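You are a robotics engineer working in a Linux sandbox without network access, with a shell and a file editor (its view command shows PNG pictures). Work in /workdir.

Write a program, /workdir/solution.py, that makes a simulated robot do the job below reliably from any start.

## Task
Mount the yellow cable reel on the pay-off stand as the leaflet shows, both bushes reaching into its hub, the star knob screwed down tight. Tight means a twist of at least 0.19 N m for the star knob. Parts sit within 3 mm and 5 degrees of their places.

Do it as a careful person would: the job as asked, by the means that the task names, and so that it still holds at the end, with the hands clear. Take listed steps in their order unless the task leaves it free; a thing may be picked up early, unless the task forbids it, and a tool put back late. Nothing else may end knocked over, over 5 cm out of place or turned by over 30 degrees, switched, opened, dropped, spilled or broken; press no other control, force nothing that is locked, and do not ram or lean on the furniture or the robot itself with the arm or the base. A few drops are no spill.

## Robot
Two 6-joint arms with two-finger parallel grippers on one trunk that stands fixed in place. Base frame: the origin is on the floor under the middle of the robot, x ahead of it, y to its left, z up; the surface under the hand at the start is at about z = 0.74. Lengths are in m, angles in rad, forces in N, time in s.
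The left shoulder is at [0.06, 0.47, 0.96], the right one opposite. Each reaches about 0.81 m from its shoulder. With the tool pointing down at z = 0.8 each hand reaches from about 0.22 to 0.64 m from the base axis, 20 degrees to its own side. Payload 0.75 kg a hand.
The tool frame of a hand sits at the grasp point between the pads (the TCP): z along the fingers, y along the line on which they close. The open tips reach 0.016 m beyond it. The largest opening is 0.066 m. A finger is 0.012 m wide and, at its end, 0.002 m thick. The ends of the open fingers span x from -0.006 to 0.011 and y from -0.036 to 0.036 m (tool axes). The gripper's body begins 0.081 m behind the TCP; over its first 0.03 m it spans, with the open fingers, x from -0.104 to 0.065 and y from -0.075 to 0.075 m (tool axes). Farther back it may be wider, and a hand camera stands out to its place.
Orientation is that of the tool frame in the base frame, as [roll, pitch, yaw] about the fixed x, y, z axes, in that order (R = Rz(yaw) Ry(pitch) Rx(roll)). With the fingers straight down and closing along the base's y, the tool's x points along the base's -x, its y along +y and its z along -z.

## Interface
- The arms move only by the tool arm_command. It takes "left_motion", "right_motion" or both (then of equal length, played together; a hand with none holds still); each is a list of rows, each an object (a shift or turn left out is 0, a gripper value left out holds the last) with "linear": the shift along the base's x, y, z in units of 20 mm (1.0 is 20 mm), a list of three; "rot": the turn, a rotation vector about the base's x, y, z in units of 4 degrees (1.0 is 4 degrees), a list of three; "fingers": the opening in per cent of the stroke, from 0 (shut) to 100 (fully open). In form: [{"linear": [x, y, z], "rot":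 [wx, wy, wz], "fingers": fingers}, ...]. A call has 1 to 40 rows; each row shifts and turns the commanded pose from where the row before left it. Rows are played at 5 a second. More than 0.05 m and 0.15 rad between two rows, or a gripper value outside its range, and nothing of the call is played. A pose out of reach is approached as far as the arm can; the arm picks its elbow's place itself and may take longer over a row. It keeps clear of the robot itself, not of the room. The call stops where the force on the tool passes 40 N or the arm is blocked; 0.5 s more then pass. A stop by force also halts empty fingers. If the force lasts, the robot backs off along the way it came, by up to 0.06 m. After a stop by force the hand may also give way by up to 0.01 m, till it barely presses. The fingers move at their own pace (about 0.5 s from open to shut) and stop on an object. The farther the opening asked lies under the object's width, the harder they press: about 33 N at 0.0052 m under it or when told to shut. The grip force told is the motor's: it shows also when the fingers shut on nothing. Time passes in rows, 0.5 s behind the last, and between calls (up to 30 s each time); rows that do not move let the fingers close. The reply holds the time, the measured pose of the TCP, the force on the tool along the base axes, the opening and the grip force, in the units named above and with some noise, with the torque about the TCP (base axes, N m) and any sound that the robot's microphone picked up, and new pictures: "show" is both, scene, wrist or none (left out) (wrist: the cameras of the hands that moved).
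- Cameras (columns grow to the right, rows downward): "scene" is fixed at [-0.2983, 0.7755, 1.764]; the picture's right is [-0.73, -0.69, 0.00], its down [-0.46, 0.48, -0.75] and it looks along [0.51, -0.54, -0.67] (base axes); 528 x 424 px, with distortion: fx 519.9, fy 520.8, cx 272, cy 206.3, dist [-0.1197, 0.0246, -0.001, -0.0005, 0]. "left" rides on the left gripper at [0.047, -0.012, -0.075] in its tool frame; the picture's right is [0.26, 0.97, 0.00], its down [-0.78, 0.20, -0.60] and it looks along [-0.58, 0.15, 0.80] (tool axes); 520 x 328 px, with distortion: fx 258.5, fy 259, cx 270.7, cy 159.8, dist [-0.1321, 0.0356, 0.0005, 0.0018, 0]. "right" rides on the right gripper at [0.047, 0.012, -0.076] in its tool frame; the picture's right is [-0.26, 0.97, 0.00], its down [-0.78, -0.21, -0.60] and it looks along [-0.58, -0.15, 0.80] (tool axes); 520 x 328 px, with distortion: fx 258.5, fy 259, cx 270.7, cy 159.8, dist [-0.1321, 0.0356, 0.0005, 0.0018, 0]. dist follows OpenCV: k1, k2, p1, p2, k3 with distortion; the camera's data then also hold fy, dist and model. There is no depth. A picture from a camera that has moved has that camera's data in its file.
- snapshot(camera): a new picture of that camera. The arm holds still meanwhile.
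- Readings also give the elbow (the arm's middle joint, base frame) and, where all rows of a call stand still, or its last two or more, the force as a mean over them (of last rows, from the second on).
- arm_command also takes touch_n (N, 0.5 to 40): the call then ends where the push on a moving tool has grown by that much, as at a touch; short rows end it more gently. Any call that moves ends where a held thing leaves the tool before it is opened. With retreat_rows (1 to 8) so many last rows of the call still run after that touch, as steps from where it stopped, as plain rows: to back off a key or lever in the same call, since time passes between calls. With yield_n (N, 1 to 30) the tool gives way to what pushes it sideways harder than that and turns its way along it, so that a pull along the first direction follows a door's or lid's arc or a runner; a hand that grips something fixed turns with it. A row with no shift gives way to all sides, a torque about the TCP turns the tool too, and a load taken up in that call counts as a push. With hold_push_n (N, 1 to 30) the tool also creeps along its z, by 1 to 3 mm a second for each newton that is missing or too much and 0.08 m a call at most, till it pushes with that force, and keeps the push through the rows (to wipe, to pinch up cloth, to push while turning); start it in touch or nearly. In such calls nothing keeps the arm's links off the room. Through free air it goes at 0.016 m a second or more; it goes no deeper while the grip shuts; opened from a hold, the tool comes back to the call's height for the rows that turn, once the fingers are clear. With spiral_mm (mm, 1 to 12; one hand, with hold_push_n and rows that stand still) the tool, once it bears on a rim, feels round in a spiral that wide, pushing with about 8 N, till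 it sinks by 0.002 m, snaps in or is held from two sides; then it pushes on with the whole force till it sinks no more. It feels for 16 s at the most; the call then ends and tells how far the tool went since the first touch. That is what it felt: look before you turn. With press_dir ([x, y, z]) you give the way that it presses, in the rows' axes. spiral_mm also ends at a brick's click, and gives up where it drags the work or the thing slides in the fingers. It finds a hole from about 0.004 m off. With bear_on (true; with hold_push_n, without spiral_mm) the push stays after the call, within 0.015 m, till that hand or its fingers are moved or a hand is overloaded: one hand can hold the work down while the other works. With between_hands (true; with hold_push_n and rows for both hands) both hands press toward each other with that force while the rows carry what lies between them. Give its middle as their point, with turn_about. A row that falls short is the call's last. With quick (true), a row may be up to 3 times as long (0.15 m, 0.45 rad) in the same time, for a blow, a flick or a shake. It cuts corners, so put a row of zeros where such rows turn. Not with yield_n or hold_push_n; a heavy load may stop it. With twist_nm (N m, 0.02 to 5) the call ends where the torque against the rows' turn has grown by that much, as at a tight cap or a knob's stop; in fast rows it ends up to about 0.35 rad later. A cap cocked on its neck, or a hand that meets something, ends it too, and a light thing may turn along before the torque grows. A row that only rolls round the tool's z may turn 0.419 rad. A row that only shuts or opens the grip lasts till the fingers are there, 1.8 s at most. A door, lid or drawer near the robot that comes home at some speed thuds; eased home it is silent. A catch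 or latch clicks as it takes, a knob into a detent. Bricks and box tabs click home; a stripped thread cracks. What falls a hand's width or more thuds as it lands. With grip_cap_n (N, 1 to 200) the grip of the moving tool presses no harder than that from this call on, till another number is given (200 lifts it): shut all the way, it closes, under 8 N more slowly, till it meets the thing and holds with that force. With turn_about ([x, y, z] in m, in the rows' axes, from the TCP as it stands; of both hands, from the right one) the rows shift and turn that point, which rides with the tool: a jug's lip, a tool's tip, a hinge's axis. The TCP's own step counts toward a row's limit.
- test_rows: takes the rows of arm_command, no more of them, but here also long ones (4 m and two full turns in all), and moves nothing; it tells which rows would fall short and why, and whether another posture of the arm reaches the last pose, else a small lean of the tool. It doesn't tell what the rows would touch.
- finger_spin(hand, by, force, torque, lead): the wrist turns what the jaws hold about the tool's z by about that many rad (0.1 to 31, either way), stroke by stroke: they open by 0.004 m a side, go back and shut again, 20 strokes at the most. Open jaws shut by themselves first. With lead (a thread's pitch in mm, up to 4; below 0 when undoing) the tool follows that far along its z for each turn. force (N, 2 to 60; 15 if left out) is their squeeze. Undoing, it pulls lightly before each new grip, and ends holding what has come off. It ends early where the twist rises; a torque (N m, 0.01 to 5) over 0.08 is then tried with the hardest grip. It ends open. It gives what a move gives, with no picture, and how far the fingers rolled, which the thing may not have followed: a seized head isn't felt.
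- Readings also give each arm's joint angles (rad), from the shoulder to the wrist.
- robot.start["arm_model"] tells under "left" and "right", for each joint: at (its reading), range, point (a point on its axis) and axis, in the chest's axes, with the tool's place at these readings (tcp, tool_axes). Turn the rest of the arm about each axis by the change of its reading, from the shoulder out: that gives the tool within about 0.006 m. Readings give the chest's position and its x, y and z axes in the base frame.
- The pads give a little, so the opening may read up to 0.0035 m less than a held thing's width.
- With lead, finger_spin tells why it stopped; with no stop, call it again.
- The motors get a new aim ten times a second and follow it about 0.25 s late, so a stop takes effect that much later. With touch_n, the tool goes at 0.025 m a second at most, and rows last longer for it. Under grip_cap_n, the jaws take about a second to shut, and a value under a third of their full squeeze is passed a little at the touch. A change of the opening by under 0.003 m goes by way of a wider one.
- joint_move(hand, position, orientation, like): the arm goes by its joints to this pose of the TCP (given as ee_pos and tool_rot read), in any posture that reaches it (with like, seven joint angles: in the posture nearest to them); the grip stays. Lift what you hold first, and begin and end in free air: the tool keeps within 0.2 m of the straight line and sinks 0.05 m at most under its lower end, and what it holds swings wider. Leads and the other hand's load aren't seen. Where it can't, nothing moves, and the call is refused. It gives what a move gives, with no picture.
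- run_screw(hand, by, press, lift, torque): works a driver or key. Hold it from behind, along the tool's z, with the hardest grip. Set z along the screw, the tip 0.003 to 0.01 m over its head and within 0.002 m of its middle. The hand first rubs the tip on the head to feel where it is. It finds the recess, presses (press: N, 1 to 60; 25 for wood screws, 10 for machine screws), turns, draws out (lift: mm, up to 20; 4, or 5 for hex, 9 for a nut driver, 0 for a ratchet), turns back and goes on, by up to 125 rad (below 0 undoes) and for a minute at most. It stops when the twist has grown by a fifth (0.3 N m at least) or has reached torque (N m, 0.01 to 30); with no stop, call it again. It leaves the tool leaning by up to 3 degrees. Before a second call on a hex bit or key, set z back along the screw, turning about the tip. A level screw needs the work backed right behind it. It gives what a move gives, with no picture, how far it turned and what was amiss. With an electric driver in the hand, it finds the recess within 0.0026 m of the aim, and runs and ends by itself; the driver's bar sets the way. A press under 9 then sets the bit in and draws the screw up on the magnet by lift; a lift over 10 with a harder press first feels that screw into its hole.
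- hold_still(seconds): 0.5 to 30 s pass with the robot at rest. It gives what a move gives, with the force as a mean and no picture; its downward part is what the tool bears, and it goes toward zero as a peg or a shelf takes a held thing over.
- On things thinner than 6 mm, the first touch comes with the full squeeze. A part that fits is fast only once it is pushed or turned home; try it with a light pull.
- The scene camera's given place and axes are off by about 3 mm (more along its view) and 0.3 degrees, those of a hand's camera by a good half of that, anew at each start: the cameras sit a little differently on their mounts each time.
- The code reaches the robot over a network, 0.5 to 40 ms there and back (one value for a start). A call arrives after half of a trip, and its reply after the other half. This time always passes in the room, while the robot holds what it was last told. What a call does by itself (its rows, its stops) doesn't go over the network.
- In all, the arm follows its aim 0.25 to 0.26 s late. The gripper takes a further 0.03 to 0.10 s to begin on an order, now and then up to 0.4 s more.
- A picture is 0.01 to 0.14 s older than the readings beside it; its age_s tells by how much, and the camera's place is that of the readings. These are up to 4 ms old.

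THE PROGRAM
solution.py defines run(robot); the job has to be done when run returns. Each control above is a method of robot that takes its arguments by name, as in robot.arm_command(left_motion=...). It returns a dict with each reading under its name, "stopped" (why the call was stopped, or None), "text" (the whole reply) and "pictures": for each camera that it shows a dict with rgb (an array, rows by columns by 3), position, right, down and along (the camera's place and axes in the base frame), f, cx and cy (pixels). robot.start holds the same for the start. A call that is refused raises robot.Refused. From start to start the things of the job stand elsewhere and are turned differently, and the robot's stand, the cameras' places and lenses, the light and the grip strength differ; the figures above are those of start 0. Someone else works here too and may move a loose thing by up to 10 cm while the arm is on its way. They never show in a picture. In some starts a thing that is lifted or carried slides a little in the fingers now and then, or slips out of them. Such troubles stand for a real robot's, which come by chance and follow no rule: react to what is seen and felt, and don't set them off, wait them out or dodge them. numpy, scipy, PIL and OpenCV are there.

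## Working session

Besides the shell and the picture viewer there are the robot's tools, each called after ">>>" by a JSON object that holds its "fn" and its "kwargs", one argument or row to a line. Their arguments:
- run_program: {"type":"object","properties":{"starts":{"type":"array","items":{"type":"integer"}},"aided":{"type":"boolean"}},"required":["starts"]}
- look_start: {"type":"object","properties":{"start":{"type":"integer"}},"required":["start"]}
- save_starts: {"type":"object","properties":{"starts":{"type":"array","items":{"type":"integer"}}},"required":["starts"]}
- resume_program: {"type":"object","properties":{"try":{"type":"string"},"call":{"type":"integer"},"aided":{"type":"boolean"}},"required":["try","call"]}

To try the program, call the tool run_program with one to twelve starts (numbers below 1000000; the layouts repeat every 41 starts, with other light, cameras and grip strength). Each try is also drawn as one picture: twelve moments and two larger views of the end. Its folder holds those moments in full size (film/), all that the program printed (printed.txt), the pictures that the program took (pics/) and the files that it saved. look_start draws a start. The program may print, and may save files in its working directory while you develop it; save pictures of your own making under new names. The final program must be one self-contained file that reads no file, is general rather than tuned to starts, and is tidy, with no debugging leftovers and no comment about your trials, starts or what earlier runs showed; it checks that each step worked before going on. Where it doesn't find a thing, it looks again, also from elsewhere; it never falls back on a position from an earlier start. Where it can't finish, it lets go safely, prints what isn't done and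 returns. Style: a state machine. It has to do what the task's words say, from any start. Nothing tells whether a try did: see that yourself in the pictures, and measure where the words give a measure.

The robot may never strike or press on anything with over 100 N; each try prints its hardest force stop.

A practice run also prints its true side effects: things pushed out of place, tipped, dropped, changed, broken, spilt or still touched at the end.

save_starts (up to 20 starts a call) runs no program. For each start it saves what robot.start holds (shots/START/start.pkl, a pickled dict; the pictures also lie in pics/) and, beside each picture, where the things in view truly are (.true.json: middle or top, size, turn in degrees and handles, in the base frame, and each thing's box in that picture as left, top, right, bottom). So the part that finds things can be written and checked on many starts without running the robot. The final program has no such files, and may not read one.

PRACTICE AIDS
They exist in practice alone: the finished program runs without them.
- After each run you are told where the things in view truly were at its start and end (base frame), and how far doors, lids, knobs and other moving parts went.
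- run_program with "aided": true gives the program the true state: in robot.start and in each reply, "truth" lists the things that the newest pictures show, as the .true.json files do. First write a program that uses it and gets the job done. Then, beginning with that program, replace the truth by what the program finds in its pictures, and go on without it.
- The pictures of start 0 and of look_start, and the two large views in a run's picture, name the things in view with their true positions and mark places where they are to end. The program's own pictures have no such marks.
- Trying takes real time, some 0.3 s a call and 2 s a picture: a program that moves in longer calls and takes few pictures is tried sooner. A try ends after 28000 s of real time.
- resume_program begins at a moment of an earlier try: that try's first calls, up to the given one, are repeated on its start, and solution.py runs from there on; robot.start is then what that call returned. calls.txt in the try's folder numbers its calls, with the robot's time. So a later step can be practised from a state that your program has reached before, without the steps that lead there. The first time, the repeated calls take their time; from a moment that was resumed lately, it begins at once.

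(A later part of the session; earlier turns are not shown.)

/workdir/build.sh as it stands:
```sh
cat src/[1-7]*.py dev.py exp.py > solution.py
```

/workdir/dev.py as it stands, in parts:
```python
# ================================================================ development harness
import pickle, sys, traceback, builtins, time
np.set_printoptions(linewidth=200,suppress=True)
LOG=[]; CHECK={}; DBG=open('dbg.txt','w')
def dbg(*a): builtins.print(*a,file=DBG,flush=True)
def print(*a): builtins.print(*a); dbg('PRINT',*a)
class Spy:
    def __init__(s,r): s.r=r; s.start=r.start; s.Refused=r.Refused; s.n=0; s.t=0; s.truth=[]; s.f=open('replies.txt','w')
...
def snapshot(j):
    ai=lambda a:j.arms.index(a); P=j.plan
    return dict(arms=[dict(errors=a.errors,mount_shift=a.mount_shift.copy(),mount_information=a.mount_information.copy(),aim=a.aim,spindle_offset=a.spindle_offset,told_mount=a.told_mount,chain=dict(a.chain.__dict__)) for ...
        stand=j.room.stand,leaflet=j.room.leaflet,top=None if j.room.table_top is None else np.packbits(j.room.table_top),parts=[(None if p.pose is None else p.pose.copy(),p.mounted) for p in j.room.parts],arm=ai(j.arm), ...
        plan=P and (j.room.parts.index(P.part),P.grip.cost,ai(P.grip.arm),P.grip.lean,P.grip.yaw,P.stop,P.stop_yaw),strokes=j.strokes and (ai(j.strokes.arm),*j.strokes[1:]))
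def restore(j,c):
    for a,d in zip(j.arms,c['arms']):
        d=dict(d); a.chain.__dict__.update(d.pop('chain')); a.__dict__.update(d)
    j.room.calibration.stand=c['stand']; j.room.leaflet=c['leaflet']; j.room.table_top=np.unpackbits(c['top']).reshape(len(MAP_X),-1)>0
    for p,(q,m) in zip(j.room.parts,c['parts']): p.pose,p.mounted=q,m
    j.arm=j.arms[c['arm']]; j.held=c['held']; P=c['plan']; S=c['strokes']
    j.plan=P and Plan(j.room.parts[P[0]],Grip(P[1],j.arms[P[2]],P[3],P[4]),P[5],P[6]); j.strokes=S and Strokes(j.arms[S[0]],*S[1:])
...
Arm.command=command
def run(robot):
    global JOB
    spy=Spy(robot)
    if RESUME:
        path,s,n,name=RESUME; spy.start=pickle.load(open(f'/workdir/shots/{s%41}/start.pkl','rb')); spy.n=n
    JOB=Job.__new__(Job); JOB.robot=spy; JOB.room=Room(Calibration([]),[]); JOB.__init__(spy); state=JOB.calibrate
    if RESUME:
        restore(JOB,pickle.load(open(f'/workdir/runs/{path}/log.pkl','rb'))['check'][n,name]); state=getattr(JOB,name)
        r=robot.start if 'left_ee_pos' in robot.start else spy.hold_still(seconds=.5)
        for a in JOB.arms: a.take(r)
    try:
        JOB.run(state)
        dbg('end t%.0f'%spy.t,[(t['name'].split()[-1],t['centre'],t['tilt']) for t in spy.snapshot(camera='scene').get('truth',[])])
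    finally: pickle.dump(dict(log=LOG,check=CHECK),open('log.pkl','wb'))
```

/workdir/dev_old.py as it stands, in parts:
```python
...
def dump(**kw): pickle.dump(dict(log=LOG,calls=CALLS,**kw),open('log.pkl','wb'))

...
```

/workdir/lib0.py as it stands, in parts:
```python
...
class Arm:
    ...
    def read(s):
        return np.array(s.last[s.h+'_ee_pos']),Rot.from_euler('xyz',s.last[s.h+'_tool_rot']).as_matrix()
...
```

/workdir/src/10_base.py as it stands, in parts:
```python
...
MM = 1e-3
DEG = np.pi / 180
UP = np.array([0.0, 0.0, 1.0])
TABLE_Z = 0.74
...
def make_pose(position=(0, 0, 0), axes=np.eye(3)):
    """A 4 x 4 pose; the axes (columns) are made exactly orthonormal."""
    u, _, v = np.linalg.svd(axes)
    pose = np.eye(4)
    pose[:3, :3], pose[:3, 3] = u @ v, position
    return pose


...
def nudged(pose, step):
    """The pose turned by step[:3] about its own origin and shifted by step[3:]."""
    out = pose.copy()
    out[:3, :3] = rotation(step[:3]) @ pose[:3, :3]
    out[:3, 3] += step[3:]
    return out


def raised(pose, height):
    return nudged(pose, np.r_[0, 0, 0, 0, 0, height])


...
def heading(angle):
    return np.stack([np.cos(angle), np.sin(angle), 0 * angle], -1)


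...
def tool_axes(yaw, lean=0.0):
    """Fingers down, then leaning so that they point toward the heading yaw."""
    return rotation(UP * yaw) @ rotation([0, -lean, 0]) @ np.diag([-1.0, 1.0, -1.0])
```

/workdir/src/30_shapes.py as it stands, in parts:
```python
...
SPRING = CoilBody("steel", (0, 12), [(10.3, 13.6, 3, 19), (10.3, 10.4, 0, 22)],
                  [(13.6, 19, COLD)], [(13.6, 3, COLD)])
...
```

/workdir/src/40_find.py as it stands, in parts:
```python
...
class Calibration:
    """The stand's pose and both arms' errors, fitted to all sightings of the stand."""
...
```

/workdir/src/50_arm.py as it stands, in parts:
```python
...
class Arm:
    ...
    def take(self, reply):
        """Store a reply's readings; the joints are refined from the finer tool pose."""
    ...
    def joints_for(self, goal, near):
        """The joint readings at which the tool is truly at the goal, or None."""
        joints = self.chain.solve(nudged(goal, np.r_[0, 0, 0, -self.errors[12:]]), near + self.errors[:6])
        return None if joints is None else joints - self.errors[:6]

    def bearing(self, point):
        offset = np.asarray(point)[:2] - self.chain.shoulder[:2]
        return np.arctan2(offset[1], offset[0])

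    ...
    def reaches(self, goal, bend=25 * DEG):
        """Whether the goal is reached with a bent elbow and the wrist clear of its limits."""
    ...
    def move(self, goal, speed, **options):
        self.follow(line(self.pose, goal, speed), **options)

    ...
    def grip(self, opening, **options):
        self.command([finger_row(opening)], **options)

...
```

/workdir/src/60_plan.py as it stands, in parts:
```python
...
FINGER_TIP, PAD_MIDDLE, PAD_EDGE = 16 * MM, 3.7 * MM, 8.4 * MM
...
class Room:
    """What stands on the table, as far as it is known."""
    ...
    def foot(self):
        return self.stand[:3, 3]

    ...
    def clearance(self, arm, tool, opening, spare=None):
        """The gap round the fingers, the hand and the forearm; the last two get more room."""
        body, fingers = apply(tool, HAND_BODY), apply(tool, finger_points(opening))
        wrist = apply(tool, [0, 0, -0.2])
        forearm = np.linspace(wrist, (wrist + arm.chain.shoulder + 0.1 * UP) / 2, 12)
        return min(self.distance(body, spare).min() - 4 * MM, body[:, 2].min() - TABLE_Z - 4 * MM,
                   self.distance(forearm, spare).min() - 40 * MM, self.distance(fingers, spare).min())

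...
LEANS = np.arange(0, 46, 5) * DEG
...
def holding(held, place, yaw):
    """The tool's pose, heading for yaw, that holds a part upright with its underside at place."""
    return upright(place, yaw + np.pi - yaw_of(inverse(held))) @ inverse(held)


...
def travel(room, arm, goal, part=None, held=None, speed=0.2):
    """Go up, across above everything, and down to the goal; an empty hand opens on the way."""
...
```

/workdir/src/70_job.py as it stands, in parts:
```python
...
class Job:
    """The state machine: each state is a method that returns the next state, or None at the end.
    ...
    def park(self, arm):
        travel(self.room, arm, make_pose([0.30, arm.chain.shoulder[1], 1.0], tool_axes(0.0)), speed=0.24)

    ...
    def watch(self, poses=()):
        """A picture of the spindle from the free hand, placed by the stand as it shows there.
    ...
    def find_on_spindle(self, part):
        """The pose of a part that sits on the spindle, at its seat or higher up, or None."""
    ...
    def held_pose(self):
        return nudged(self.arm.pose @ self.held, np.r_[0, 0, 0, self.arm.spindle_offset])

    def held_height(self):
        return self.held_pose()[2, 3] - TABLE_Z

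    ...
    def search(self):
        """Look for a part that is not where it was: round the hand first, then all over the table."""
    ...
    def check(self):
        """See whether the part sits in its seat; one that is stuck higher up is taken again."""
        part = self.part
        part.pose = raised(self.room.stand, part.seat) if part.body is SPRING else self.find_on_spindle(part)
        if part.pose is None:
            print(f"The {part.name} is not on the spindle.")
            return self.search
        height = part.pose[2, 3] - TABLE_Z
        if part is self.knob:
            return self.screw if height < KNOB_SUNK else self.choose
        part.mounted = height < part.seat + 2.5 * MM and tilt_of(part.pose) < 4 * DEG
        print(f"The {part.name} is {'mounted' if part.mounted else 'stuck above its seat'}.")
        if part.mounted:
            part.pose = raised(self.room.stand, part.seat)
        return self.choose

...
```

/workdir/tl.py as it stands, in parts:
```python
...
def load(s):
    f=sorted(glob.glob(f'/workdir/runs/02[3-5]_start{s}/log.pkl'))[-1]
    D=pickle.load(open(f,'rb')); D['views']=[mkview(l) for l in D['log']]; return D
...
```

View /workdir/runs/025_start16/film.png

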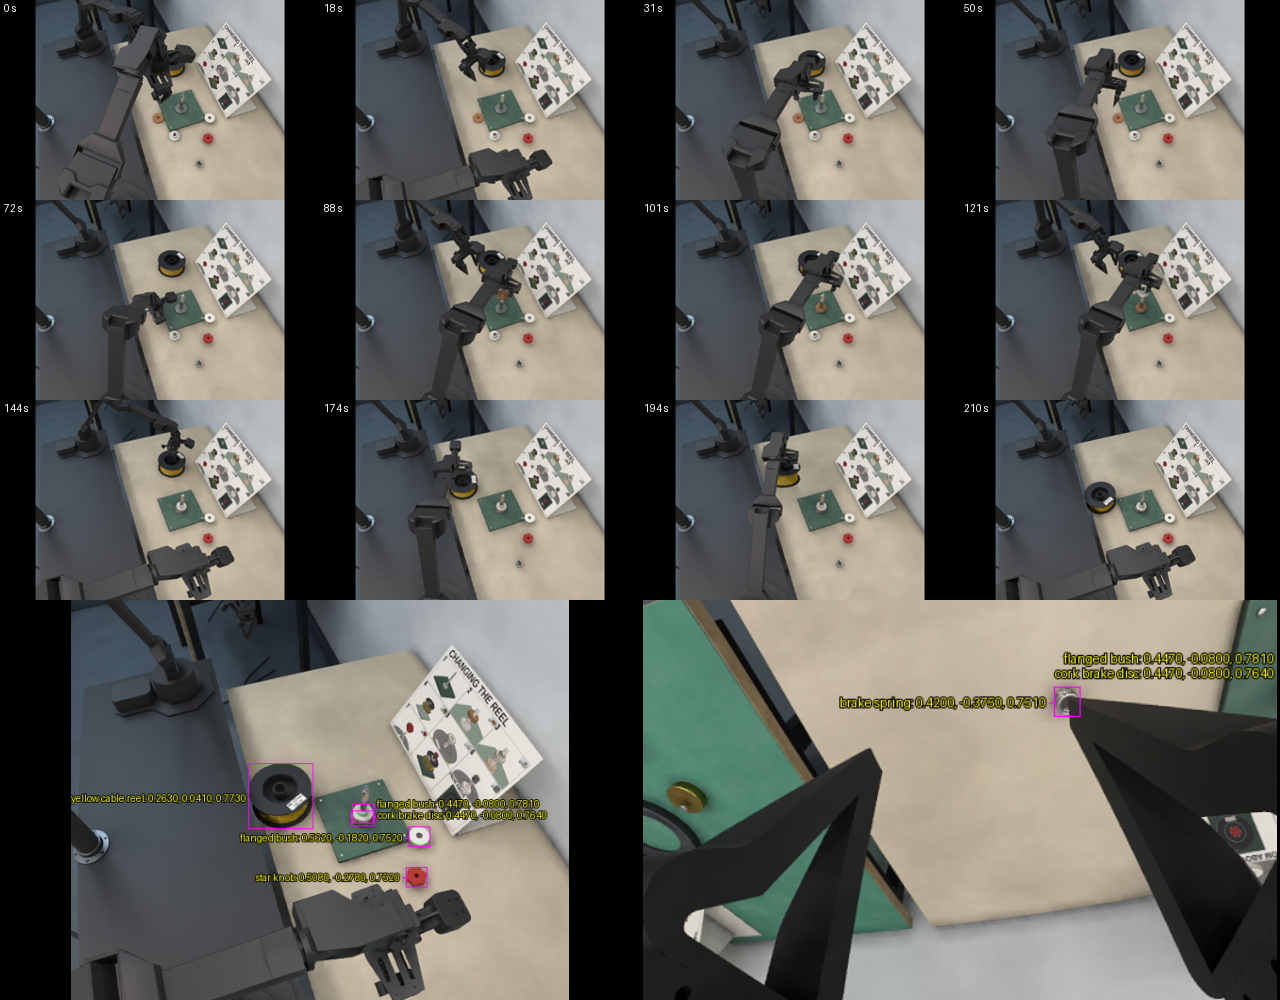

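```bash
cd /workdir && awk '/^--- /{n=$2} n>=122&&n<=135' runs/025_start16/replies.txt | cut -c1-420; echo; awk '/^--- /{n=$2} n>=112&&n<=127' runs/025_start17/replies.txt | cut -c1-420; cat runs/025_start16/printed.txt | tail -8 | cut -c1-400
```

```text
--- 122 arm_command {'right_motion': 2}
t: 181.7 | right_ee_pos: [0.3018, 0.1216, 0.8083] | right_tool_rot: [3.023, 0.541, -2.101] | right_ft_force: [-1.4, -3.2, 2.2] | right_torque: [0.0, -0.03, 0.03] | right_gripper_width: 0.0521 | right_finger_force: 0.1 | right_joint angles: [1.166, 0.857, 0.0, 1.173, 0.101, 0.565, 0.023] | right joints allow a turn about the tool's z of: [2.967, -2.967]
--- 123 arm_command {'right_motion': 1, 'grip_cap_n': 200}
t: 182.6 | right_ee_pos: [0.302, 0.1215, 0.8081] | right_tool_rot: [3.025, 0.541, -2.105] | right_ft_force: [-0.7, -3.1, 3.7] | right_mean force: [-1.55, -3.54, 2.95] | right_torque: [-0.05, 0.37, 0.1] | right_gripper_width: 0.0368 | right_finger_force: 31.6 | right_joint angles: [1.168, 0.857, 0.0, 1.171, 0.093, 0.565, 0.033] | right joints allow a turn about the tool's z of: [2.967, -2.967]
--- 124 arm_command {'right_motion': 3}
t: 183.8 | right_ee_pos: [0.3002, 0.1167, 0.8111] | right_tool_rot: [3.037, 0.495, -2.096] | right_ft_force: [2.4, 4.9, -12.4] | right_torque: [0.18, 0.01, -0.03] | right_gripper_width: 0.0368 | right_finger_force: 32.2 | right_joint angles: [1.168, 0.853, 0.0, 1.152, 0.079, 0.634, 0.044] | right joints allow a turn about the tool's z of: [2.967, -2.967]
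--- 125 arm_command {'right_motion': 1, 'show': 'wrist'}
t: 184.5 | right_ee_pos: [0.3002, 0.1167, 0.8116] | right_tool_rot: [3.037, 0.498, -2.094] | right_ft_force: [3.7, 5.3, -11.9] | right_mean force: [2.29, 5.09, -12.6] | right_torque: [0.16, -0.03, -0.01] | right_gripper_width: 0.0368 | right_finger_force: 32.3 | right_joint angles: [1.168, 0.853, 0.0, 1.15, 0.079, 0.635, 0.044] | right joints allow a turn about the tool's z of: [2.967, -2.967]
--- 126 arm_command {'right_motion': 7}
t: 185.9 | right_ee_pos: [0.295, 0.1108, 0.8205] | right_tool_rot: [3.037, 0.419, -2.084] | right_ft_force: [0.7, 2.5, -2.8] | right_torque: [-0.11, 0.01, 0.01] | right_gripper_width: 0.0368 | right_finger_force: 31.9 | right_joint angles: [1.168, 0.852, 0.0, 1.096, 0.086, 0.768, 0.038] | right joints allow a turn about the tool's z of: [2.967, -2.967] | stops so far: 1 | stopped in row 5 (right hand): the arm was bl
--- 127 arm_command {'right_motion': 1}
t: 186.7 | right_ee_pos: [0.295, 0.1107, 0.82] | right_tool_rot: [3.037, 0.419, -2.084] | right_ft_force: [1.6, 3.1, -3.6] | right_mean force: [1.36, 3.64, -3.24] | right_torque: [-0.12, 0.05, 0.02] | right_gripper_width: 0.0368 | right_finger_force: 31.8 | right_joint angles: [1.168, 0.852, 0.0, 1.098, 0.086, 0.766, 0.038] | right joints allow a turn about the tool's z of: [2.967, -2.967] | stops so far: 1
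--- 128 arm_command {'right_motion': 7}
t: 188.5 | right_ee_pos: [0.2901, 0.1039, 0.8627] | right_tool_rot: [3.045, 0.302, -2.063] | right_ft_force: [1.4, 2.3, -2.7] | right_torque: [-0.09, 0.04, 0.02] | right_gripper_width: 0.0368 | right_finger_force: 32.5 | right_joint angles: [1.168, 0.845, 0.0, 0.932, 0.08, 1.058, 0.044] | right joints allow a turn about the tool's z of: [2.967, -2.967] | stops so far: 2 | stopped in row 7 (right hand): the arm was bl
--- 129 arm_command {'right_motion': 1}
t: 189.3 | right_ee_pos: [0.2899, 0.104, 0.8621] | right_tool_rot: [3.045, 0.302, -2.063] | right_ft_force: [1.5, 2.6, -3.4] | right_mean force: [1.08, 2.44, -2.67] | right_torque: [-0.09, 0.04, 0.01] | right_gripper_width: 0.0368 | right_finger_force: 32.2 | right_joint angles: [1.168, 0.846, 0.0, 0.935, 0.08, 1.054, 0.044] | right joints allow a turn about the tool's z of: [2.967, -2.967] | stops so far: 2
--- 130 arm_command {'right_motion': 5}
t: 190.8 | right_ee_pos: [0.2878, 0.1041, 0.9642] | right_tool_rot: [3.044, 0.288, -2.033] | right_ft_force: [-5.9, -13.7, -7.3] | right_torque: [0.16, -0.1, -0.01] | right_gripper_width: 0.0368 | right_finger_force: 31.7 | right_joint angles: [1.166, 0.836, 0.0, 0.609, 0.082, 1.405, 0.042] | right joints allow a turn about the tool's z of: [2.967, -2.967] | stops so far: 2
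--- 131 arm_command {'right_motion': 7}
t: 191.9 | right_ee_pos: [0.3074, 0.0815, 0.8976] | right_tool_rot: [3.049, 0.206, -2.086] | right_ft_force: [-6.4, -7.6, -5.8] | right_torque: [0.1, -0.13, -0.04] | right_gripper_width: 0.0368 | right_finger_force: 31.7 | right_joint angles: [1.124, 0.843, 0.0, 0.805, 0.082, 1.286, 0.042] | right joints allow a turn about the tool's z of: [2.967, -2.967] | stops so far: 3, the hardest at 40 N | stopped in row 3 (rig
--- 132 arm_command {'right_motion': 1}
t: 192.7 | right_ee_pos: [0.3036, 0.0841, 0.9015] | right_tool_rot: [3.047, 0.206, -2.079] | right_ft_force: [-5.8, -13.2, -5.7] | right_mean force: [-6.25, -12.47, -6.19] | right_torque: [0.22, -0.05, -0.03] | right_gripper_width: 0.0368 | right_finger_force: 32.4 | right_joint angles: [1.131, 0.845, 0.0, 0.789, 0.084, 1.299, 0.042] | right joints allow a turn about the tool's z of: [2.967, -2.967] | stops so far: 3
--- 133 arm_command {'right_motion': 3}
t: 193.8 | right_ee_pos: [0.3029, 0.0881, 0.9728] | right_tool_rot: [3.049, 0.211, -2.053] | right_ft_force: [-4.6, -10.3, -7.2] | right_torque: [0.13, -0.09, 0.0] | right_gripper_width: 0.0368 | right_finger_force: 32.6 | right_joint angles: [1.133, 0.927, 0.0, 0.391, 0.084, 1.609, 0.045] | right joints allow a turn about the tool's z of: [2.967, -2.967] | stops so far: 3, the hardest at 40 N
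--- 134 arm_command {'right_motion': 6}
t: 194.9 | right_ee_pos: [0.3162, 0.0682, 0.8834] | right_tool_rot: [3.054, 0.088, -2.101] | right_ft_force: [-1.0, 0.6, -7.6] | right_torque: [0.08, -0.13, 0.0] | right_gripper_width: 0.0368 | right_finger_force: 31.7 | right_joint angles: [1.1, 0.942, 0.0, 0.649, 0.082, 1.459, 0.049] | right joints allow a turn about the tool's z of: [2.967, -2.967] | stops so far: 4, the hardest at 40 N | stopped in row 3 (right h
--- 135 arm_command {'right_motion': 1}
t: 195.7 | right_ee_pos: [0.3127, 0.0717, 0.8886] | right_tool_rot: [3.051, 0.096, -2.094] | right_ft_force: [2.6, 4.3, -6.2] | right_mean force: [2.77, 6.4, -5.79] | right_torque: [0.24, -0.05, -0.03] | right_gripper_width: 0.0368 | right_finger_force: 32.2 | right_joint angles: [1.107, 0.942, 0.0, 0.634, 0.086, 1.466, 0.049] | right joints allow a turn about the tool's z of: [2.967, -2.967] | stops so far: 4, the h

--- 112 arm_command {'left_motion': 5}
t: 157.8 | left_ee_pos: [0.4536, 0.2274, 0.8011] | left_tool_rot: [3.104, 0.609, 1.967] | left_ft_force: [0.8, 0.2, 3.1] | left_torque: [-0.01, 0.03, -0.09] | left_gripper_width: 0.052 | left_finger_force: 0.0 | left_joint angles: [0.387, 0.461, 0.0, 2.023, 1.171, 0.422, -1.815] | left joints allow a turn about the tool's z of: [1.222, -4.887]
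--- 113 arm_command {'left_motion': 1, 'grip_cap_n': 200}
t: 158.8 | left_ee_pos: [0.4534, 0.227, 0.8006] | left_tool_rot: [3.103, 0.611, 1.965] | left_ft_force: [-1.4, -1.0, 5.6] | left_mean force: [-0.01, -0.1, 4.64] | left_torque: [-0.04, -0.19, 0.14] | left_gripper_width: 0.0376 | left_finger_force: 22.0 | left_joint angles: [0.389, 0.463, 0.0, 2.025, 1.175, 0.422, -1.819] | left joints allow a turn about the tool's z of: [1.222, -4.887]
--- 114 arm_command {'left_motion': 3}
t: 159.9 | left_ee_pos: [0.4501, 0.2284, 0.822] | left_tool_rot: [3.119, 0.593, 1.971] | left_ft_force: [0.9, -1.5, -9.7] | left_torque: [0.03, -0.11, 0.12] | left_gripper_width: 0.0377 | left_finger_force: 22.5 | left_joint angles: [0.389, 0.401, 0.0, 2.019, 1.007, 0.463, -1.641] | left joints allow a turn about the tool's z of: [1.396, -4.712]
--- 115 arm_command {'left_motion': 1, 'show': 'wrist'}
t: 160.6 | left_ee_pos: [0.4502, 0.2283, 0.8222] | left_tool_rot: [3.117, 0.593, 1.968] | left_ft_force: [1.2, -1.0, -10.6] | left_mean force: [0.98, -0.69, -9.93] | left_torque: [0.03, -0.12, 0.12] | left_gripper_width: 0.0377 | left_finger_force: 21.7 | left_joint angles: [0.389, 0.401, 0.0, 2.018, 1.007, 0.463, -1.641] | left joints allow a turn about the tool's z of: [1.396, -4.712]
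--- 116 arm_command {'left_motion': 7}
t: 162.7 | left_ee_pos: [0.4552, 0.2334, 0.9647] | left_tool_rot: [3.103, 0.564, 1.981] | left_ft_force: [1.5, -1.0, -8.7] | left_torque: [-0.09, -0.1, 0.08] | left_gripper_width: 0.0377 | left_finger_force: 22.1 | left_joint angles: [0.389, 0.127, 0.0, 1.841, 0.506, 0.789, -1.052] | left joints allow a turn about the tool's z of: [1.92, -4.014]
--- 117 arm_command {'left_motion': 8}
t: 164.9 | left_ee_pos: [0.4464, -0.0329, 0.9593] | left_tool_rot: [3.042, 0.583, 2.11] | left_ft_force: [-6.7, 7.7, -6.1] | left_torque: [-0.1, -0.01, 0.0] | left_gripper_width: 0.0377 | left_finger_force: 21.7 | left_joint angles: [0.929, 0.635, 0.0, 1.072, -0.058, 0.845, -0.047] | left joints allow a turn about the tool's z of: [2.967, -2.967]
--- 118 arm_command {'left_motion': 1, 'show': 'wrist'}
t: 165.6 | left_ee_pos: [0.4489, -0.0317, 0.9592] | left_tool_rot: [3.038, 0.583, 2.114] | left_ft_force: [-6.7, 8.7, -6.3] | left_mean force: [-6.91, 9.05, -6.2] | left_torque: [-0.14, -0.06, -0.02] | left_gripper_width: 0.0377 | left_finger_force: 22.0 | left_joint angles: [0.927, 0.639, 0.0, 1.066, -0.063, 0.85, -0.044] | left joints allow a turn about the tool's z of: [2.967, -2.967]
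--- 119 arm_command {'left_motion': 1}
t: 166.4 | left_ee_pos: [0.4548, -0.0284, 0.9567] | left_tool_rot: [3.058, 0.594, 2.135] | left_ft_force: [6.8, -9.4, -3.5] | left_torque: [0.15, 0.05, 0.01] | left_gripper_width: 0.0377 | left_finger_force: 22.5 | left_joint angles: [0.911, 0.639, 0.0, 1.08, -0.04, 0.826, -0.052] | left joints allow a turn about the tool's z of: [2.967, -2.967]
--- 120 arm_command {'left_motion': 2}
t: 167.3 | left_ee_pos: [0.4504, -0.03, 0.9552] | left_tool_rot: [3.065, 0.588, 2.135] | left_ft_force: [3.2, -3.3, -7.0] | left_torque: [-0.13, -0.17, 0.0] | left_gripper_width: 0.0377 | left_finger_force: 22.0 | left_joint angles: [0.916, 0.637, 0.0, 1.082, -0.035, 0.831, -0.052] | left joints allow a turn about the tool's z of: [2.967, -2.967]
--- 121 arm_command {'left_motion': 15}
t: 170.9 | left_ee_pos: [0.447, -0.0302, 0.8658] | left_tool_rot: [3.065, 0.602, 2.122] | left_ft_force: [0.9, 0.0, -3.0] | left_torque: [0.12, 0.09, -0.04] | left_gripper_width: 0.0377 | left_finger_force: 21.4 | left_joint angles: [0.918, 0.719, 0.0, 1.251, -0.038, 0.567, -0.052] | left joints allow a turn about the tool's z of: [2.967, -3.142]
--- 122 arm_command {'left_motion': 1}
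t: 171.6 | left_ee_pos: [0.4469, -0.0301, 0.8655] | left_tool_rot: [3.065, 0.602, 2.122] | left_ft_force: [0.3, -0.8, -2.0] | left_mean force: [0.29, -0.32, -2.04] | left_torque: [0.11, 0.08, 0.01] | left_gripper_width: 0.0377 | left_finger_force: 22.0 | left_joint angles: [0.918, 0.719, 0.0, 1.251, -0.038, 0.567, -0.052] | left joints allow a turn about the tool's z of: [2.967, -3.142]
--- 123 arm_command {'left_motion': 5}
t: 173.5 | left_ee_pos: [0.4479, -0.0297, 0.9039] | left_tool_rot: [3.07, 0.508, 2.131] | left_ft_force: [0.9, -1.6, -2.1] | left_torque: [0.11, 0.06, 0.02] | left_gripper_width: 0.0377 | left_finger_force: 21.9 | left_joint angles: [0.92, 0.721, 0.0, 1.077, -0.037, 0.833, -0.056] | left joints allow a turn about the tool's z of: [2.967, -2.967] | stops so far: 1 | stopped in row 5 (left hand): the arm was blocked; t
--- 124 arm_command {'left_motion': 1}
t: 174.2 | left_ee_pos: [0.4479, -0.0297, 0.9035] | left_tool_rot: [3.07, 0.506, 2.131] | left_ft_force: [1.4, -0.8, -1.9] | left_mean force: [0.41, -0.83, -2.79] | left_torque: [0.15, 0.01, 0.0] | left_gripper_width: 0.0377 | left_finger_force: 21.7 | left_joint angles: [0.92, 0.721, 0.0, 1.079, -0.037, 0.833, -0.056] | left joints allow a turn about the tool's z of: [2.967, -2.967] | stops so far: 1
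--- 125 arm_command {'left_motion': 3}
t: 175.3 | left_ee_pos: [0.4478, -0.03, 0.9468] | left_tool_rot: [3.072, 0.475, 2.135] | left_ft_force: [1.3, -3.4, -8.2] | left_torque: [-0.05, -0.14, 0.0] | left_gripper_width: 0.0377 | left_finger_force: 22.3 | left_joint angles: [0.92, 0.714, 0.0, 0.935, -0.035, 1.014, -0.059] | left joints allow a turn about the tool's z of: [2.967, -2.967] | stops so far: 1
--- 126 arm_command {'left_motion': 1}
t: 176.5 | left_ee_pos: [0.4488, -0.0299, 0.9186] | left_tool_rot: [3.075, 0.513, 2.14] | left_ft_force: [-2.6, 3.4, -4.1] | left_torque: [-0.08, -0.11, -0.01] | left_gripper_width: 0.0377 | left_finger_force: 22.1 | left_joint angles: [0.918, 0.709, 0.0, 1.054, -0.035, 0.864, -0.051] | left joints allow a turn about the tool's z of: [2.967, -2.967] | stops so far: 2, the hardest at 40 N | stopped in row 1 (left hand
--- 127 arm_command {'left_motion': 1}
t: 177.2 | left_ee_pos: [0.4488, -0.0299, 0.9184] | left_tool_rot: [3.075, 0.513, 2.14] | left_ft_force: [-3.4, 2.7, -3.9] | left_mean force: [-2.19, 2.6, -4.07] | left_torque: [-0.06, -0.14, 0.02] | left_gripper_width: 0.0377 | left_finger_force: 22.2 | left_joint angles: [0.918, 0.709, 0.0, 1.054, -0.035, 0.864, -0.051] | left joints allow a turn about the tool's z of: [2.967, -2.967] | stops so far: 2, the hardest
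Trouble: the right hand cannot reach a pose on its way.
Trouble: the right hand cannot reach a pose on its way.
Trouble: the right hand cannot reach a pose on its way.
Trouble: the right hand cannot reach a pose on its way.
Trouble: the right hand cannot reach a pose on its way.
Trouble: the right hand cannot reach a pose on its way.
Trouble: the right hand cannot reach a pose on its way.
Not done: reel, upper bush, spring, star knob.
```

```bash
cd /workdir && cat c.py; python3 - <<'EOF'
import pickle,numpy as np
R=pickle.load(open('rooms.pkl','rb'))
print(type(R)); k=list(R)[0]; print(k, R[k].keys() if isinstance(R[k],dict) else type(R[k]))
EOF
```

```text
from tl import *
R=pickle.load(open('rooms.pkl','rb'))
for s,r in [(s,R[s]) for s in (map(int,sys.argv[1:]) if sys.argv[1:] else R)]:
    class Rb: start=pickle.load(open(f'/workdir/shots/{s}/start.pkl','rb'))
    arms=[Arm(Rb,h) for h in('left','right')]; cal=Calibration(arms); cal.stand=r['stand']; room=Room(cal,make_parts()); room.leaflet=r['leaflet']; room.table_top=r['top']
    for p,q in zip(room.parts,r['poses']): p.pose=q
    print('%2d'%s,end=' '); tm=0
    for p in room.parts:
        main=p
        for k in range(4):
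            t=time.time()
            try: P=make_plan(room,arms,main); p=P.part
            except Trouble: print('NONE',end=' '); break
            tm=max(tm,time.time()-t); g=P.grip; G=p.grasp(p.pose[:3,3],g.yaw,g.lean)
            print(('' if p is main else p.name)+'%s%d/%d/g%d'%(g.arm.side[0].upper(),round(g.lean/DEG),round((g.yaw-g.arm.bearing(p.pose[:3,3]))/DEG),min(99,1e3*room.clearance(g.arm,G,p.opening,p))),end='')
            if P.stop is None: break
            print('>(%.2f,%.2f)'%tuple(P.stop[:2]),end=''); p.pose=upright(P.stop)
        print(' |',end=' '); p.pose=raised(cal.stand,p.seat); p.mounted=True
    S=plan_strokes(room,arms,p); print(S.arm.side[0],round(S.lean/DEG),round(S.half/DEG),'t%.1f'%tm)
<class 'dict'>
1 dict_keys(['stand', 'leaflet', 'top', 'poses'])
```

```bash
cd /workdir && python3 - <<'EOF'
import pickle,numpy as np
R=pickle.load(open('rooms.pkl','rb'))
L=np.array([.06,.47]);Rr=np.array([.06,-.47])
for s,r in R.items():
    st=r['stand'][:2,3]; re=r['poses'][2][:2,3]
    X=np.arange(.1,.9-.00125,.0025); top=r['top']; near=X[top[:,280].argmax()]
    print(s,'stand',st.round(3),'rL %.3f rR %.3f'%(np.linalg.norm(st-L),np.linalg.norm(st-Rr)),'reel',re.round(3),'rL %.3f rR %.3f'%(np.linalg.norm(re-L),np.linalg.norm(re-Rr)),'edge %.3f'%near)
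st=pickle.load(open('shots/16/start.pkl','rb')); print(st['arm_model']['right'])
EOF
python3 c.py
```

```text
1 stand [0.401 0.075] rL 0.522 rR 0.643 reel [0.491 0.267] rL 0.476 rR 0.853 edge 0.178
2 stand [ 0.496 -0.028] rL 0.662 rR 0.621 reel [0.549 0.246] rL 0.538 rR 0.867 edge 0.255
3 stand [ 0.545 -0.078] rL 0.731 rR 0.623 reel [0.52  0.142] rL 0.565 rR 0.765 edge 0.305
4 stand [0.393 0.018] rL 0.561 rR 0.591 reel [0.383 0.273] rL 0.379 rR 0.810 edge 0.180
5 stand [0.495 0.122] rL 0.557 rR 0.735 reel [0.421 0.428] rL 0.364 rR 0.968 edge 0.255
6 stand [0.499 0.07 ] rL 0.594 rR 0.696 reel [0.463 0.375] rL 0.414 rR 0.936 edge 0.258
7 stand [0.4   0.072] rL 0.523 rR 0.640 reel [0.34  0.272] rL 0.342 rR 0.793 edge 0.188
8 stand [0.5   0.123] rL 0.560 rR 0.738 reel [0.473 0.33 ] rL 0.436 rR 0.900 edge 0.260
9 stand [0.398 0.123] rL 0.485 rR 0.683 reel [0.304 0.327] rL 0.283 rR 0.833 edge 0.188
10 stand [0.501 0.069] rL 0.596 rR 0.697 reel [0.481 0.314] rL 0.449 rR 0.890 edge 0.263
11 stand [0.399 0.074] rL 0.521 rR 0.641 reel [0.359 0.257] rL 0.367 rR 0.786 edge 0.185
12 stand [0.399 0.07 ] rL 0.524 rR 0.637 reel [0.398 0.292] rL 0.382 rR 0.833 edge 0.180
13 stand [ 0.391 -0.029] rL 0.599 rR 0.551 reel [0.321 0.195] rL 0.379 rR 0.714 edge 0.173
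14 stand [0.396 0.07 ] rL 0.522 rR 0.636 reel [0.368 0.296] rL 0.353 rR 0.825 edge 0.180
15 stand [ 0.45  -0.085] rL 0.679 rR 0.548 reel [0.417 0.248] rL 0.421 rR 0.802 edge 0.213
16 stand [ 0.449 -0.088] rL 0.680 rR 0.545 reel [0.508 0.213] rL 0.516 rR 0.817 edge 0.213
17 stand [ 0.453 -0.031] rL 0.637 rR 0.589 reel [0.461 0.229] rL 0.468 rR 0.806 edge 0.213
18 stand [ 0.507 -0.078] rL 0.707 rR 0.594 reel [0.465 0.173] rL 0.502 rR 0.760 edge 0.268
{'at': [0.85643, -0.02845, 0.0, 1.25821, 0.00105, 1.92597, 0.85207], 'range': [[-3.05433, 3.05433], [-1.81514, 1.22173], [0.0, 0.0], [0.03491, 3.10669], [-3.05433, 3.05433], [-1.8326, 2.19911], [-3.05433, 3.05433]], 'point': [[0.06, -0.47, -0.0481], [0.06, -0.47, 0.0], [0.06, -0.47, 0.0], [0.0934, -0.4315, 0.3016], [0.2169, -0.2891, 0.3685], [0.2786, -0.2179, 0.4019], [0.2775, -0.2189, 0.2972]], 'axis': [[0.0, 0.0, 1.0], [-0.7556, 0.6551, 0.0], [0.0, 0.0, 0.0], [-0.7556, 0.6551, 0.0], [0.6173, 0.712, 0.3345], [-0.7558, 0.6548, 0.001], [-0.01, -0.01, -0.9999]], 'slides': [False, False, False, False, False, False, False], 'tcp': [0.2767, -0.2199, 0.2022], 'tool_axes': [[-1.0, -0.004, 0.0092], [-0.0041, 0.9999, -0.0099], [-0.0092, -0.01, -0.9999]]}
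 1 L0/40/g16 | L15/0/g22 | L5/0/g73 | R35/-30/g17 | R35/-30/g32 | R35/44/g27 | l 0 120 t1.0
 2 R30/-30/g23 | R30/-40/g46 | L45/-40/g62 | R30/40/g16 | R30/-30/g30 | R30/-9/g43 | r 30 45 t1.3
 3 R30/-30/g36 | R30/-30/g34 | L10/0/g99>(0.38,0.12)R40/0/g67 | R30/30/g16 | R30/-50/g40 | R30/-28/g43 | r 30 45 t2.2
 4 L15/20/g15 | R20/0/g61 | L15/0/g99 | R20/-20/g39 | R20/-40/g55 | R20/19/g20 | l 10 75 t0.8
 5 R0/0/g43>(0.30,-0.06)L10/0/g19 | R0/0/g85>(0.30,-0.06)L15/0/g31 | L15/0/g99 | L10/50/g15 | R0/0/g72>(0.28,-0.00)L10/0/g68 | R25/-12/g51>(0.30,-0.00)L10/-12/g58 | l 5 75 t1.8
 6 R0/0/g75>(0.30,-0.00)L20/0/g51 | R15/0/g44>(0.30,-0.00)L20/0/g61 | L25/-20/g88 | L35/0/g38 | R0/0/g80>(0.28,-0.00)L20/0/g55 | R40/8/g15>(0.30,-0.00)L20/-12/g49 | l 25 60 t2.7
 7 R35/-50/g28 | L10/0/g38 | L5/0/g82 | R35/-40/g38 | R35/-30/g19 | R35/43/g35 | l 0 120 t0.9
 8 L10/30/g15 | R0/0/g56>(0.30,-0.00)L15/0/g59 | L15/0/g86 | L35/0/g35 | L15/0/g23 | R5/-2/g77>(0.30,-0.00)L15/-12/g63 | l 5 75 t1.7
 9 R0/0/g56>(0.22,-0.00)L0/0/g35 | L20/0/g14 | star knobL15/17/g12>(0.50,0.38)L0/0/g85 | R45/40/g22 | R45/-30/g16 | L0/-3/g69 | l 0 120 t1.5
10 R0/0/g70>(0.30,-0.00)L20/0/g51 | R0/0/g76>(0.30,-0.00)L20/0/g61 | L25/-20/g88 | R20/0/g24>(0.30,-0.00)L25/0/g54 | L40/0/g24 | L35/22/g16 | l 25 60 t1.5
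11 R35/-50/g28 | L5/-10/g14 | L5/0/g67 | R35/-30/g38 | R35/-30/g32 | R35/-58/g35 | l 0 120 t0.6
12 R30/40/g15 | R35/20/g19 | L5/0/g99 | R35/-50/g38 | R35/-30/g32 | L5/8/g12 | l 0 120 t0.6
13 R10/-40/g64 | R10/0/g50 | L25/-30/g88 | R10/0/g45 | R10/0/g13 | R10/12/g71 | r 0 120 t0.6
14 R30/-30/g21 | R35/-60/g38 | L5/0/g99 | R35/-40/g38 | R35/-20/g21 | L5/-7/g27 | l 0 120 t0.7
15 R10/0/g32 | R10/-20/g74 | L0/0/g99>(0.30,0.12)R30/0/g80 | R10/0/g24 | R10/60/g13 | R10/48/g18 | r 0 120 t1.6
16 R10/-50/g18 | R10/20/g13 | L0/0/g99>(0.30,0.12)R30/0/g80 | R25/70/g6 | R10/0/g68 | R10/-14/g45 | r 0 120 t2.4
17 R20/0/g29 | R20/0/g45 | L35/-30/g72 | R20/0/g40 | R20/20/g19 | R20/44/g58 | r 20 60 t0.4
18 R20/-40/g41 | R20/50/g16 | L0/0/g99>(0.34,0.12)R35/0/g72 | R20/0/g61 | R20/-40/g55 | R20/-6/g13 | r 25 60 t1.4
```

```bash
cd /workdir && head -5 runs/025_start1/calls.txt; sed -n '209,213p' runs/025_start1/calls.txt | cut -c1-150; python3 - <<'EOF'
import re
s=open('dev.py').read()
old=s[s.index("def run(robot):"):]
new='''def run(robot):
    global JOB
    spy=Spy(robot); chosen=None
    for path,n,name,then in RESUME:
        t=float(re.search(r'--- %d .*\\nt: ([0-9.]+)'%n,open(f'/workdir/runs/{path}/replies.txt').read()).group(1))
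        if abs(t-robot.start.get('t',-9))<.15: chosen=path,n,name,then
    if chosen:
        path,n,name,then=chosen; s=int(path.split('start')[1]); spy.n=n; spy.t=robot.start['t']
        spy.start=pickle.load(open(f'/workdir/runs/{path}/log.pkl','rb')).get('start') or pickle.load(open(f'/workdir/shots/{s%41}/start.pkl','rb'))
    else: assert robot.start['t']<1,robot.start['t']
    JOB=Job.__new__(Job); JOB.robot=spy; JOB.room=Room(Calibration([]),[]); JOB.__init__(spy); state=JOB.calibrate
    if chosen:
        restore(JOB,pickle.load(open(f'/workdir/runs/{path}/log.pkl','rb'))['check'][n,name]); state=getattr(JOB,then)
        for a in JOB.arms: a.take(robot.start)
    try:
        JOB.run(state)
        dbg('end t%.0f'%spy.t,[(t['name'].split()[-1],t['centre'],t['tilt']) for t in spy.snapshot(camera='scene').get('truth',[])])
    finally: pickle.dump(dict(log=LOG,check=CHECK,start={k:spy.start[k] for k in spy.start if k not in('pictures','truth')}|dict(pictures={k:spy.start['pictures'][k] for k in('left','right')})),open('log.pkl','wb'))
'''
s=s.replace(old,new).replace("import pickle, sys,","import re, pickle, sys,")
open('dev.py','w').write(s)
s=open('src/70_job.py').read()
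s=s.replace('''        part = self.part
        part.pose = raised(self.room.stand, part.seat) if part.body is SPRING''','''        part = self.part
        self.park(self.arm)
        part.pose = raised(self.room.stand, part.seat) if part.body is SPRING''')
open('src/70_job.py','w').write(s)
EOF
cat > exp.py <<'EOF'
RESUME=[('025_start1',209,'check','check'),('025_start17',115,'carry','x_limit'),('025_start5',271,'choose','x_rock')]
def x_limit(self):
    a=self.arm; sh=a.chain.shoulder; b=a.bearing(self.room.foot)+12*DEG
    def P(r,h): return holding(self.held,np.r_[sh[:2]+heading(b)[:2]*r,TABLE_Z+h],b)
    travel(self.room,a,P(.5,.2),self.part,self.held)
    for r in np.arange(.52,.66,.01):
        try:
            a.move(P(r,.165),.05,rest=2); q0=a.joints; F0=a.force; p0=self.held_pose()[:3,3]
            a.move(P(r,.205),.05,rest=3); q1=a.joints
            want=a.joints_for(P(r,.205),q1)
            dbg('r %.2f down err %.1f F'%(r,(p0[2]-TABLE_Z-.165)*1e3),F0,'up h %.1f'%(self.held_height()*1e3),'shoulder moved %.2f lag %.2f'%((q0[1]-q1[1])/DEG,(q1[1]-want[1])/DEG),'F',a.force,'q',q1.round(3))
            if q0[1]-q1[1]<0.2*DEG: break
        except Trouble as e: dbg(r,e); break
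    return None
Job.x_limit=x_limit
def x_rock(self):
    part=self.part; room=self.room; reel=room.parts[2]
    for k in range(3):
        pose=self.find_on_spindle(part)
        if pose[2,3]-TABLE_Z<part.seat+.003: dbg('SEATED'); break
        part.pose=pose
        high=np.arctan2(-pose[1,2],-pose[0,2]); dbg('high side',high/DEG)
        spot=room.foot+heading(high)*.064+UP*.105
        a=self.arm; best=None
        for lean in LEANS:
            for turn in np.arange(-90,91,15)*DEG:
                ax=tool_axes(a.bearing(spot)+turn,lean); T=make_pose(spot-ax@[PAD_MIDDLE,0,FINGER_TIP],ax)
                g=room.clearance(a,T,0.,reel)
                if g>.006 and a.reaches(T,36*DEG):
                    c=lean/DEG/10+abs(turn)/DEG/40
                    if best is None or c<best[0]: best=(c,T,lean/DEG,turn/DEG,g)
        dbg(best[2:]); T=best[1]
        travel(room,a,raised(T,.07)); a.grip(0.,grip_cap_n=200); a.move(raised(T,.008),.06,rest=1)
        for d in (4,0,-3,-6):
            a.move(raised(T,d*MM),.008,rest=1,free=False)
            v,hid=self.watch()
            dbg('  press',d,((a.pose[:3,3]-T[:3,3])*1e3).round(1),a.force,[(t['name'].split()[-1],t['centre'],t['tilt']) for t in self.robot.truth if 'stand' not in t['name'] and abs(t['centre'][0]-room.foot[0])<.01])
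        a.move(raised(T,.07),.03); self.park(a)
    self.find_on_spindle(part); self.find_on_spindle(reel)
    return None
Job.x_rock=x_rock
EOF
sh build.sh; python3 -c "import solution" && rm -f dbg.txt
```

```text
1 3.0 s arm_command
2 5.0 s arm_command
3 5.7 s arm_command
4 8.3 s arm_command
5 9.0 s arm_command
209 302.0 s arm_command
210 304.2 s arm_command
211 305.0 s arm_command
212 307.6 s arm_command
213 308.4 s arm_command
```

>>> {"fn": "resume_program", "kwargs": {
  "try": "025_start17",
  "call": 115,
  "aided": true
}}

```text
start 17: the program crashed; ended at 161 s after 0 calls; force stops 0; side effects: payoff reel is still touched; picture: runs/026_start17/film.png
truly, at the start (base frame, m): cork brake disc middle [0.281, -0.055, 0.744], turned -55.0 degrees; flanged bush middle [0.618, -0.341, 0.752], turned -121.0 degrees; yellow cable reel middle [0.456, 0.229, 0.773], turned -149.0 degrees; flanged bush middle [0.511, -0.277, 0.752], turned -119.0 degrees; brake spring middle [0.492, -0.184, 0.751], turned 173.0 degrees; star knob middle [0.286, -0.235, 0.752], turned -106.0 degrees
truly, at the end (base frame, m): cork brake disc middle [0.447, -0.03, 0.764], turned -68.0 degrees; flanged bush middle [0.447, -0.03, 0.781], turned -86.0 degrees; yellow cable reel middle [0.453, 0.23, 0.795], turned -150.0 degrees; flanged bush middle [0.511, -0.277, 0.752], turned -119.0 degrees; brake spring middle [0.492, -0.184, 0.751], turned 173.0 degrees; star knob middle [0.286, -0.235, 0.752], turned -106.0 degrees; pay-off leaflet middle [0.745, 0.041, 0.873], turned -87.0 degrees
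Traceback (most recent call last):
  File "solution.py", line 1804, in run
    else: assert robot.start['t']<1,robot.start['t']
                 ^^^^^^^^^^^^^^^^^^
AssertionError: 161.2
```

>>> {"fn": "resume_program", "kwargs": {
  "try": "025_start5",
  "call": 271,
  "aided": true
}}

```text
start 5: the program crashed; ended at 371 s after 0 calls; force stops 1, the hardest at 40 N; side effects: none; picture: runs/027_start5/film.png
truly, at the start (base frame, m): cork brake disc middle [0.366, -0.183, 0.744], turned -58.0 degrees; flanged bush middle [0.347, -0.287, 0.752], turned -48.0 degrees; yellow cable reel middle [0.424, 0.425, 0.773], turned -145.0 degrees; flanged bush middle [0.373, 0.008, 0.752], turned -110.0 degrees; brake spring middle [0.453, -0.128, 0.751], turned -150.0 degrees; star knob middle [0.566, -0.088, 0.752], turned 129.0 degrees
truly, at the end (base frame, m): cork brake disc middle [0.497, 0.12, 0.764], turned -24.0 degrees; flanged bush middle [0.497, 0.12, 0.781], turned 11.0 degrees; yellow cable reel middle [0.431, 0.431, 0.773], turned -142.0 degrees; flanged bush middle [0.373, 0.008, 0.752], turned -110.0 degrees; brake spring middle [0.453, -0.128, 0.751], turned -150.0 degrees; star knob middle [0.566, -0.088, 0.752], turned 129.0 degrees; pay-off leaflet middle [0.801, 0.05, 0.873], turned -98.0 degrees
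Traceback (most recent call last):
  File "solution.py", line 1804, in run
    else: assert robot.start['t']<1,robot.start['t']
                 ^^^^^^^^^^^^^^^^^^
AssertionError: 371.4
```

>>> {"fn": "resume_program", "kwargs": {
  "try": "025_start1",
  "call": 209,
  "aided": true
}}

```text
start 1: the program crashed; ended at 303 s after 0 calls; force stops 0; side effects: none; picture: runs/028_start1/film.png
truly, at the start (base frame, m): cork brake disc middle [0.256, 0.037, 0.744], turned 36.0 degrees; flanged bush middle [0.284, -0.071, 0.752], turned 36.0 degrees; yellow cable reel middle [0.487, 0.261, 0.773], turned 86.0 degrees; flanged bush middle [0.404, -0.152, 0.752], turned -67.0 degrees; brake spring middle [0.468, -0.253, 0.751], turned 113.0 degrees; star knob middle [0.363, -0.069, 0.752], turned 82.0 degrees
truly, at the end (base frame, m): cork brake disc middle [0.397, 0.07, 0.764], turned 10.0 degrees; flanged bush middle [0.397, 0.07, 0.781], turned 57.0 degrees; yellow cable reel middle [0.398, 0.07, 0.812], turned 61.0 degrees; flanged bush middle [0.397, 0.07, 0.843], turned -21.0 degrees; brake spring middle [0.397, 0.07, 0.866], turned 110.0 degrees; star knob middle [0.397, 0.07, 0.899], turned -6.0 degrees; pay-off leaflet middle [0.716, 0.014, 0.873], turned -90.0 degrees
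Traceback (most recent call last):
  File "solution.py", line 1804, in run
    else: assert robot.start['t']<1,robot.start['t']
                 ^^^^^^^^^^^^^^^^^^
AssertionError: 302.6
```

```bash
cd /workdir && sed -i "s/-9))<.15/-9))<2.5/" dev.py && python3 - <<'EOF'
s=open('exp.py').read()
s=s.replace("('025_start5',271,'choose','x_rock')","('025_start1',133,'choose','x_shove')")
s+='''
def tip_pose(self,a,spot,spare):
    best=None
    for lean in LEANS:
        for turn in np.arange(-90,91,15)*DEG:
            ax=tool_axes(a.bearing(spot)+turn,lean); T=make_pose(spot-ax@[PAD_MIDDLE,0,FINGER_TIP],ax)
            if self.room.clearance(a,T,0.,spare)>.006 and a.reaches(T,36*DEG):
                c=lean/DEG/10+abs(turn)/DEG/40
                if best is None or c<best[0]: best=(c,T)
    return best[1]
def tr(self):
    self.robot.snapshot(camera='scene')
    return [(t['name'].split()[-1],t['centre'],t['tilt']) for t in self.robot.truth if 'stand' not in t['name'] and abs(t['centre'][0]-self.room.foot[0])<.01 and abs(t['centre'][1]-self.room.foot[1])<.02]
def x_shove(self):
    a=self.arms[0]; room=self.room; self.park(self.arms[1]); d=heading(a.bearing(room.foot))
    T=tip_pose(self,a,room.foot-d*.024+UP*.080,room.parts[2])
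    T=tip_pose(self,a,room.foot-d*.092+UP*.080,room.parts[2])
    travel(room,a,raised(T,.1)); a.grip(0.,grip_cap_n=200); a.move(T,.06,rest=1)
    for k in range(1,7):
        a.move(nudged(T,np.r_[0,0,0,d*.003*k]),.01,rest=1,free=False); dbg(k,a.force,tr(self))
    a.move(T,.03); a.move(raised(T,.1),.08); dbg(tr(self))
    f=Job.check
    def check(self):
        self.park(self.arm); return self.x_rock
    Job.check=check
    return self.choose
Job.x_shove=x_shove
'''
open('exp.py','w').write(s)
EOF
sh build.sh
```

```text
(no output)
```

>>> {"fn": "resume_program", "kwargs": {
  "try": "025_start17",
  "call": 115,
  "aided": true
}}

```text
start 17: the program ran to its end; ended at 183 s after 13 calls; force stops 0; side effects: payoff reel is still touched; picture: runs/029_start17/film.png
truly, at the start (base frame, m): cork brake disc middle [0.281, -0.055, 0.744], turned -55.0 degrees; flanged bush middle [0.618, -0.341, 0.752], turned -121.0 degrees; yellow cable reel middle [0.456, 0.229, 0.773], turned -149.0 degrees; flanged bush middle [0.511, -0.277, 0.752], turned -119.0 degrees; brake spring middle [0.492, -0.184, 0.751], turned 173.0 degrees; star knob middle [0.286, -0.235, 0.752], turned -106.0 degrees
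truly, at the end (base frame, m): cork brake disc middle [0.447, -0.03, 0.764], turned -68.0 degrees; flanged bush middle [0.447, -0.03, 0.781], turned -86.0 degrees; yellow cable reel middle [0.488, 0.11, 0.971], turned -128.0 degrees; flanged bush middle [0.511, -0.277, 0.752], turned -119.0 degrees; brake spring middle [0.492, -0.184, 0.751], turned 173.0 degrees; star knob middle [0.286, -0.235, 0.752], turned -106.0 degrees; pay-off leaflet middle [0.745, 0.041, 0.873], turned -87.0 degrees
```

>>> {"fn": "resume_program", "kwargs": {
  "try": "025_start1",
  "call": 209,
  "aided": true
}}

```text
start 1: the program ran to its end; ended at 504 s after 63 calls; force stops 0; side effects: none; picture: runs/030_start1/film.png
truly, at the start (base frame, m): cork brake disc middle [0.256, 0.037, 0.744], turned 36.0 degrees; flanged bush middle [0.284, -0.071, 0.752], turned 36.0 degrees; yellow cable reel middle [0.487, 0.261, 0.773], turned 86.0 degrees; flanged bush middle [0.404, -0.152, 0.752], turned -67.0 degrees; brake spring middle [0.468, -0.253, 0.751], turned 113.0 degrees; star knob middle [0.363, -0.069, 0.752], turned 82.0 degrees
truly, at the end (base frame, m): yellow cable reel middle [0.398, 0.07, 0.812], turned 61.0 degrees; flanged bush middle [0.397, 0.07, 0.843], turned -21.0 degrees; brake spring middle [0.397, 0.07, 0.866], turned 110.0 degrees; star knob middle [0.397, 0.07, 0.89], turned 43.0 degrees; orbit crank middle [0.377, -0.815, 0.753], turned -90.0 degrees
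The star knob is turned down with a twist of 0.65 N m.
The reel is mounted and the star knob is tight.
```

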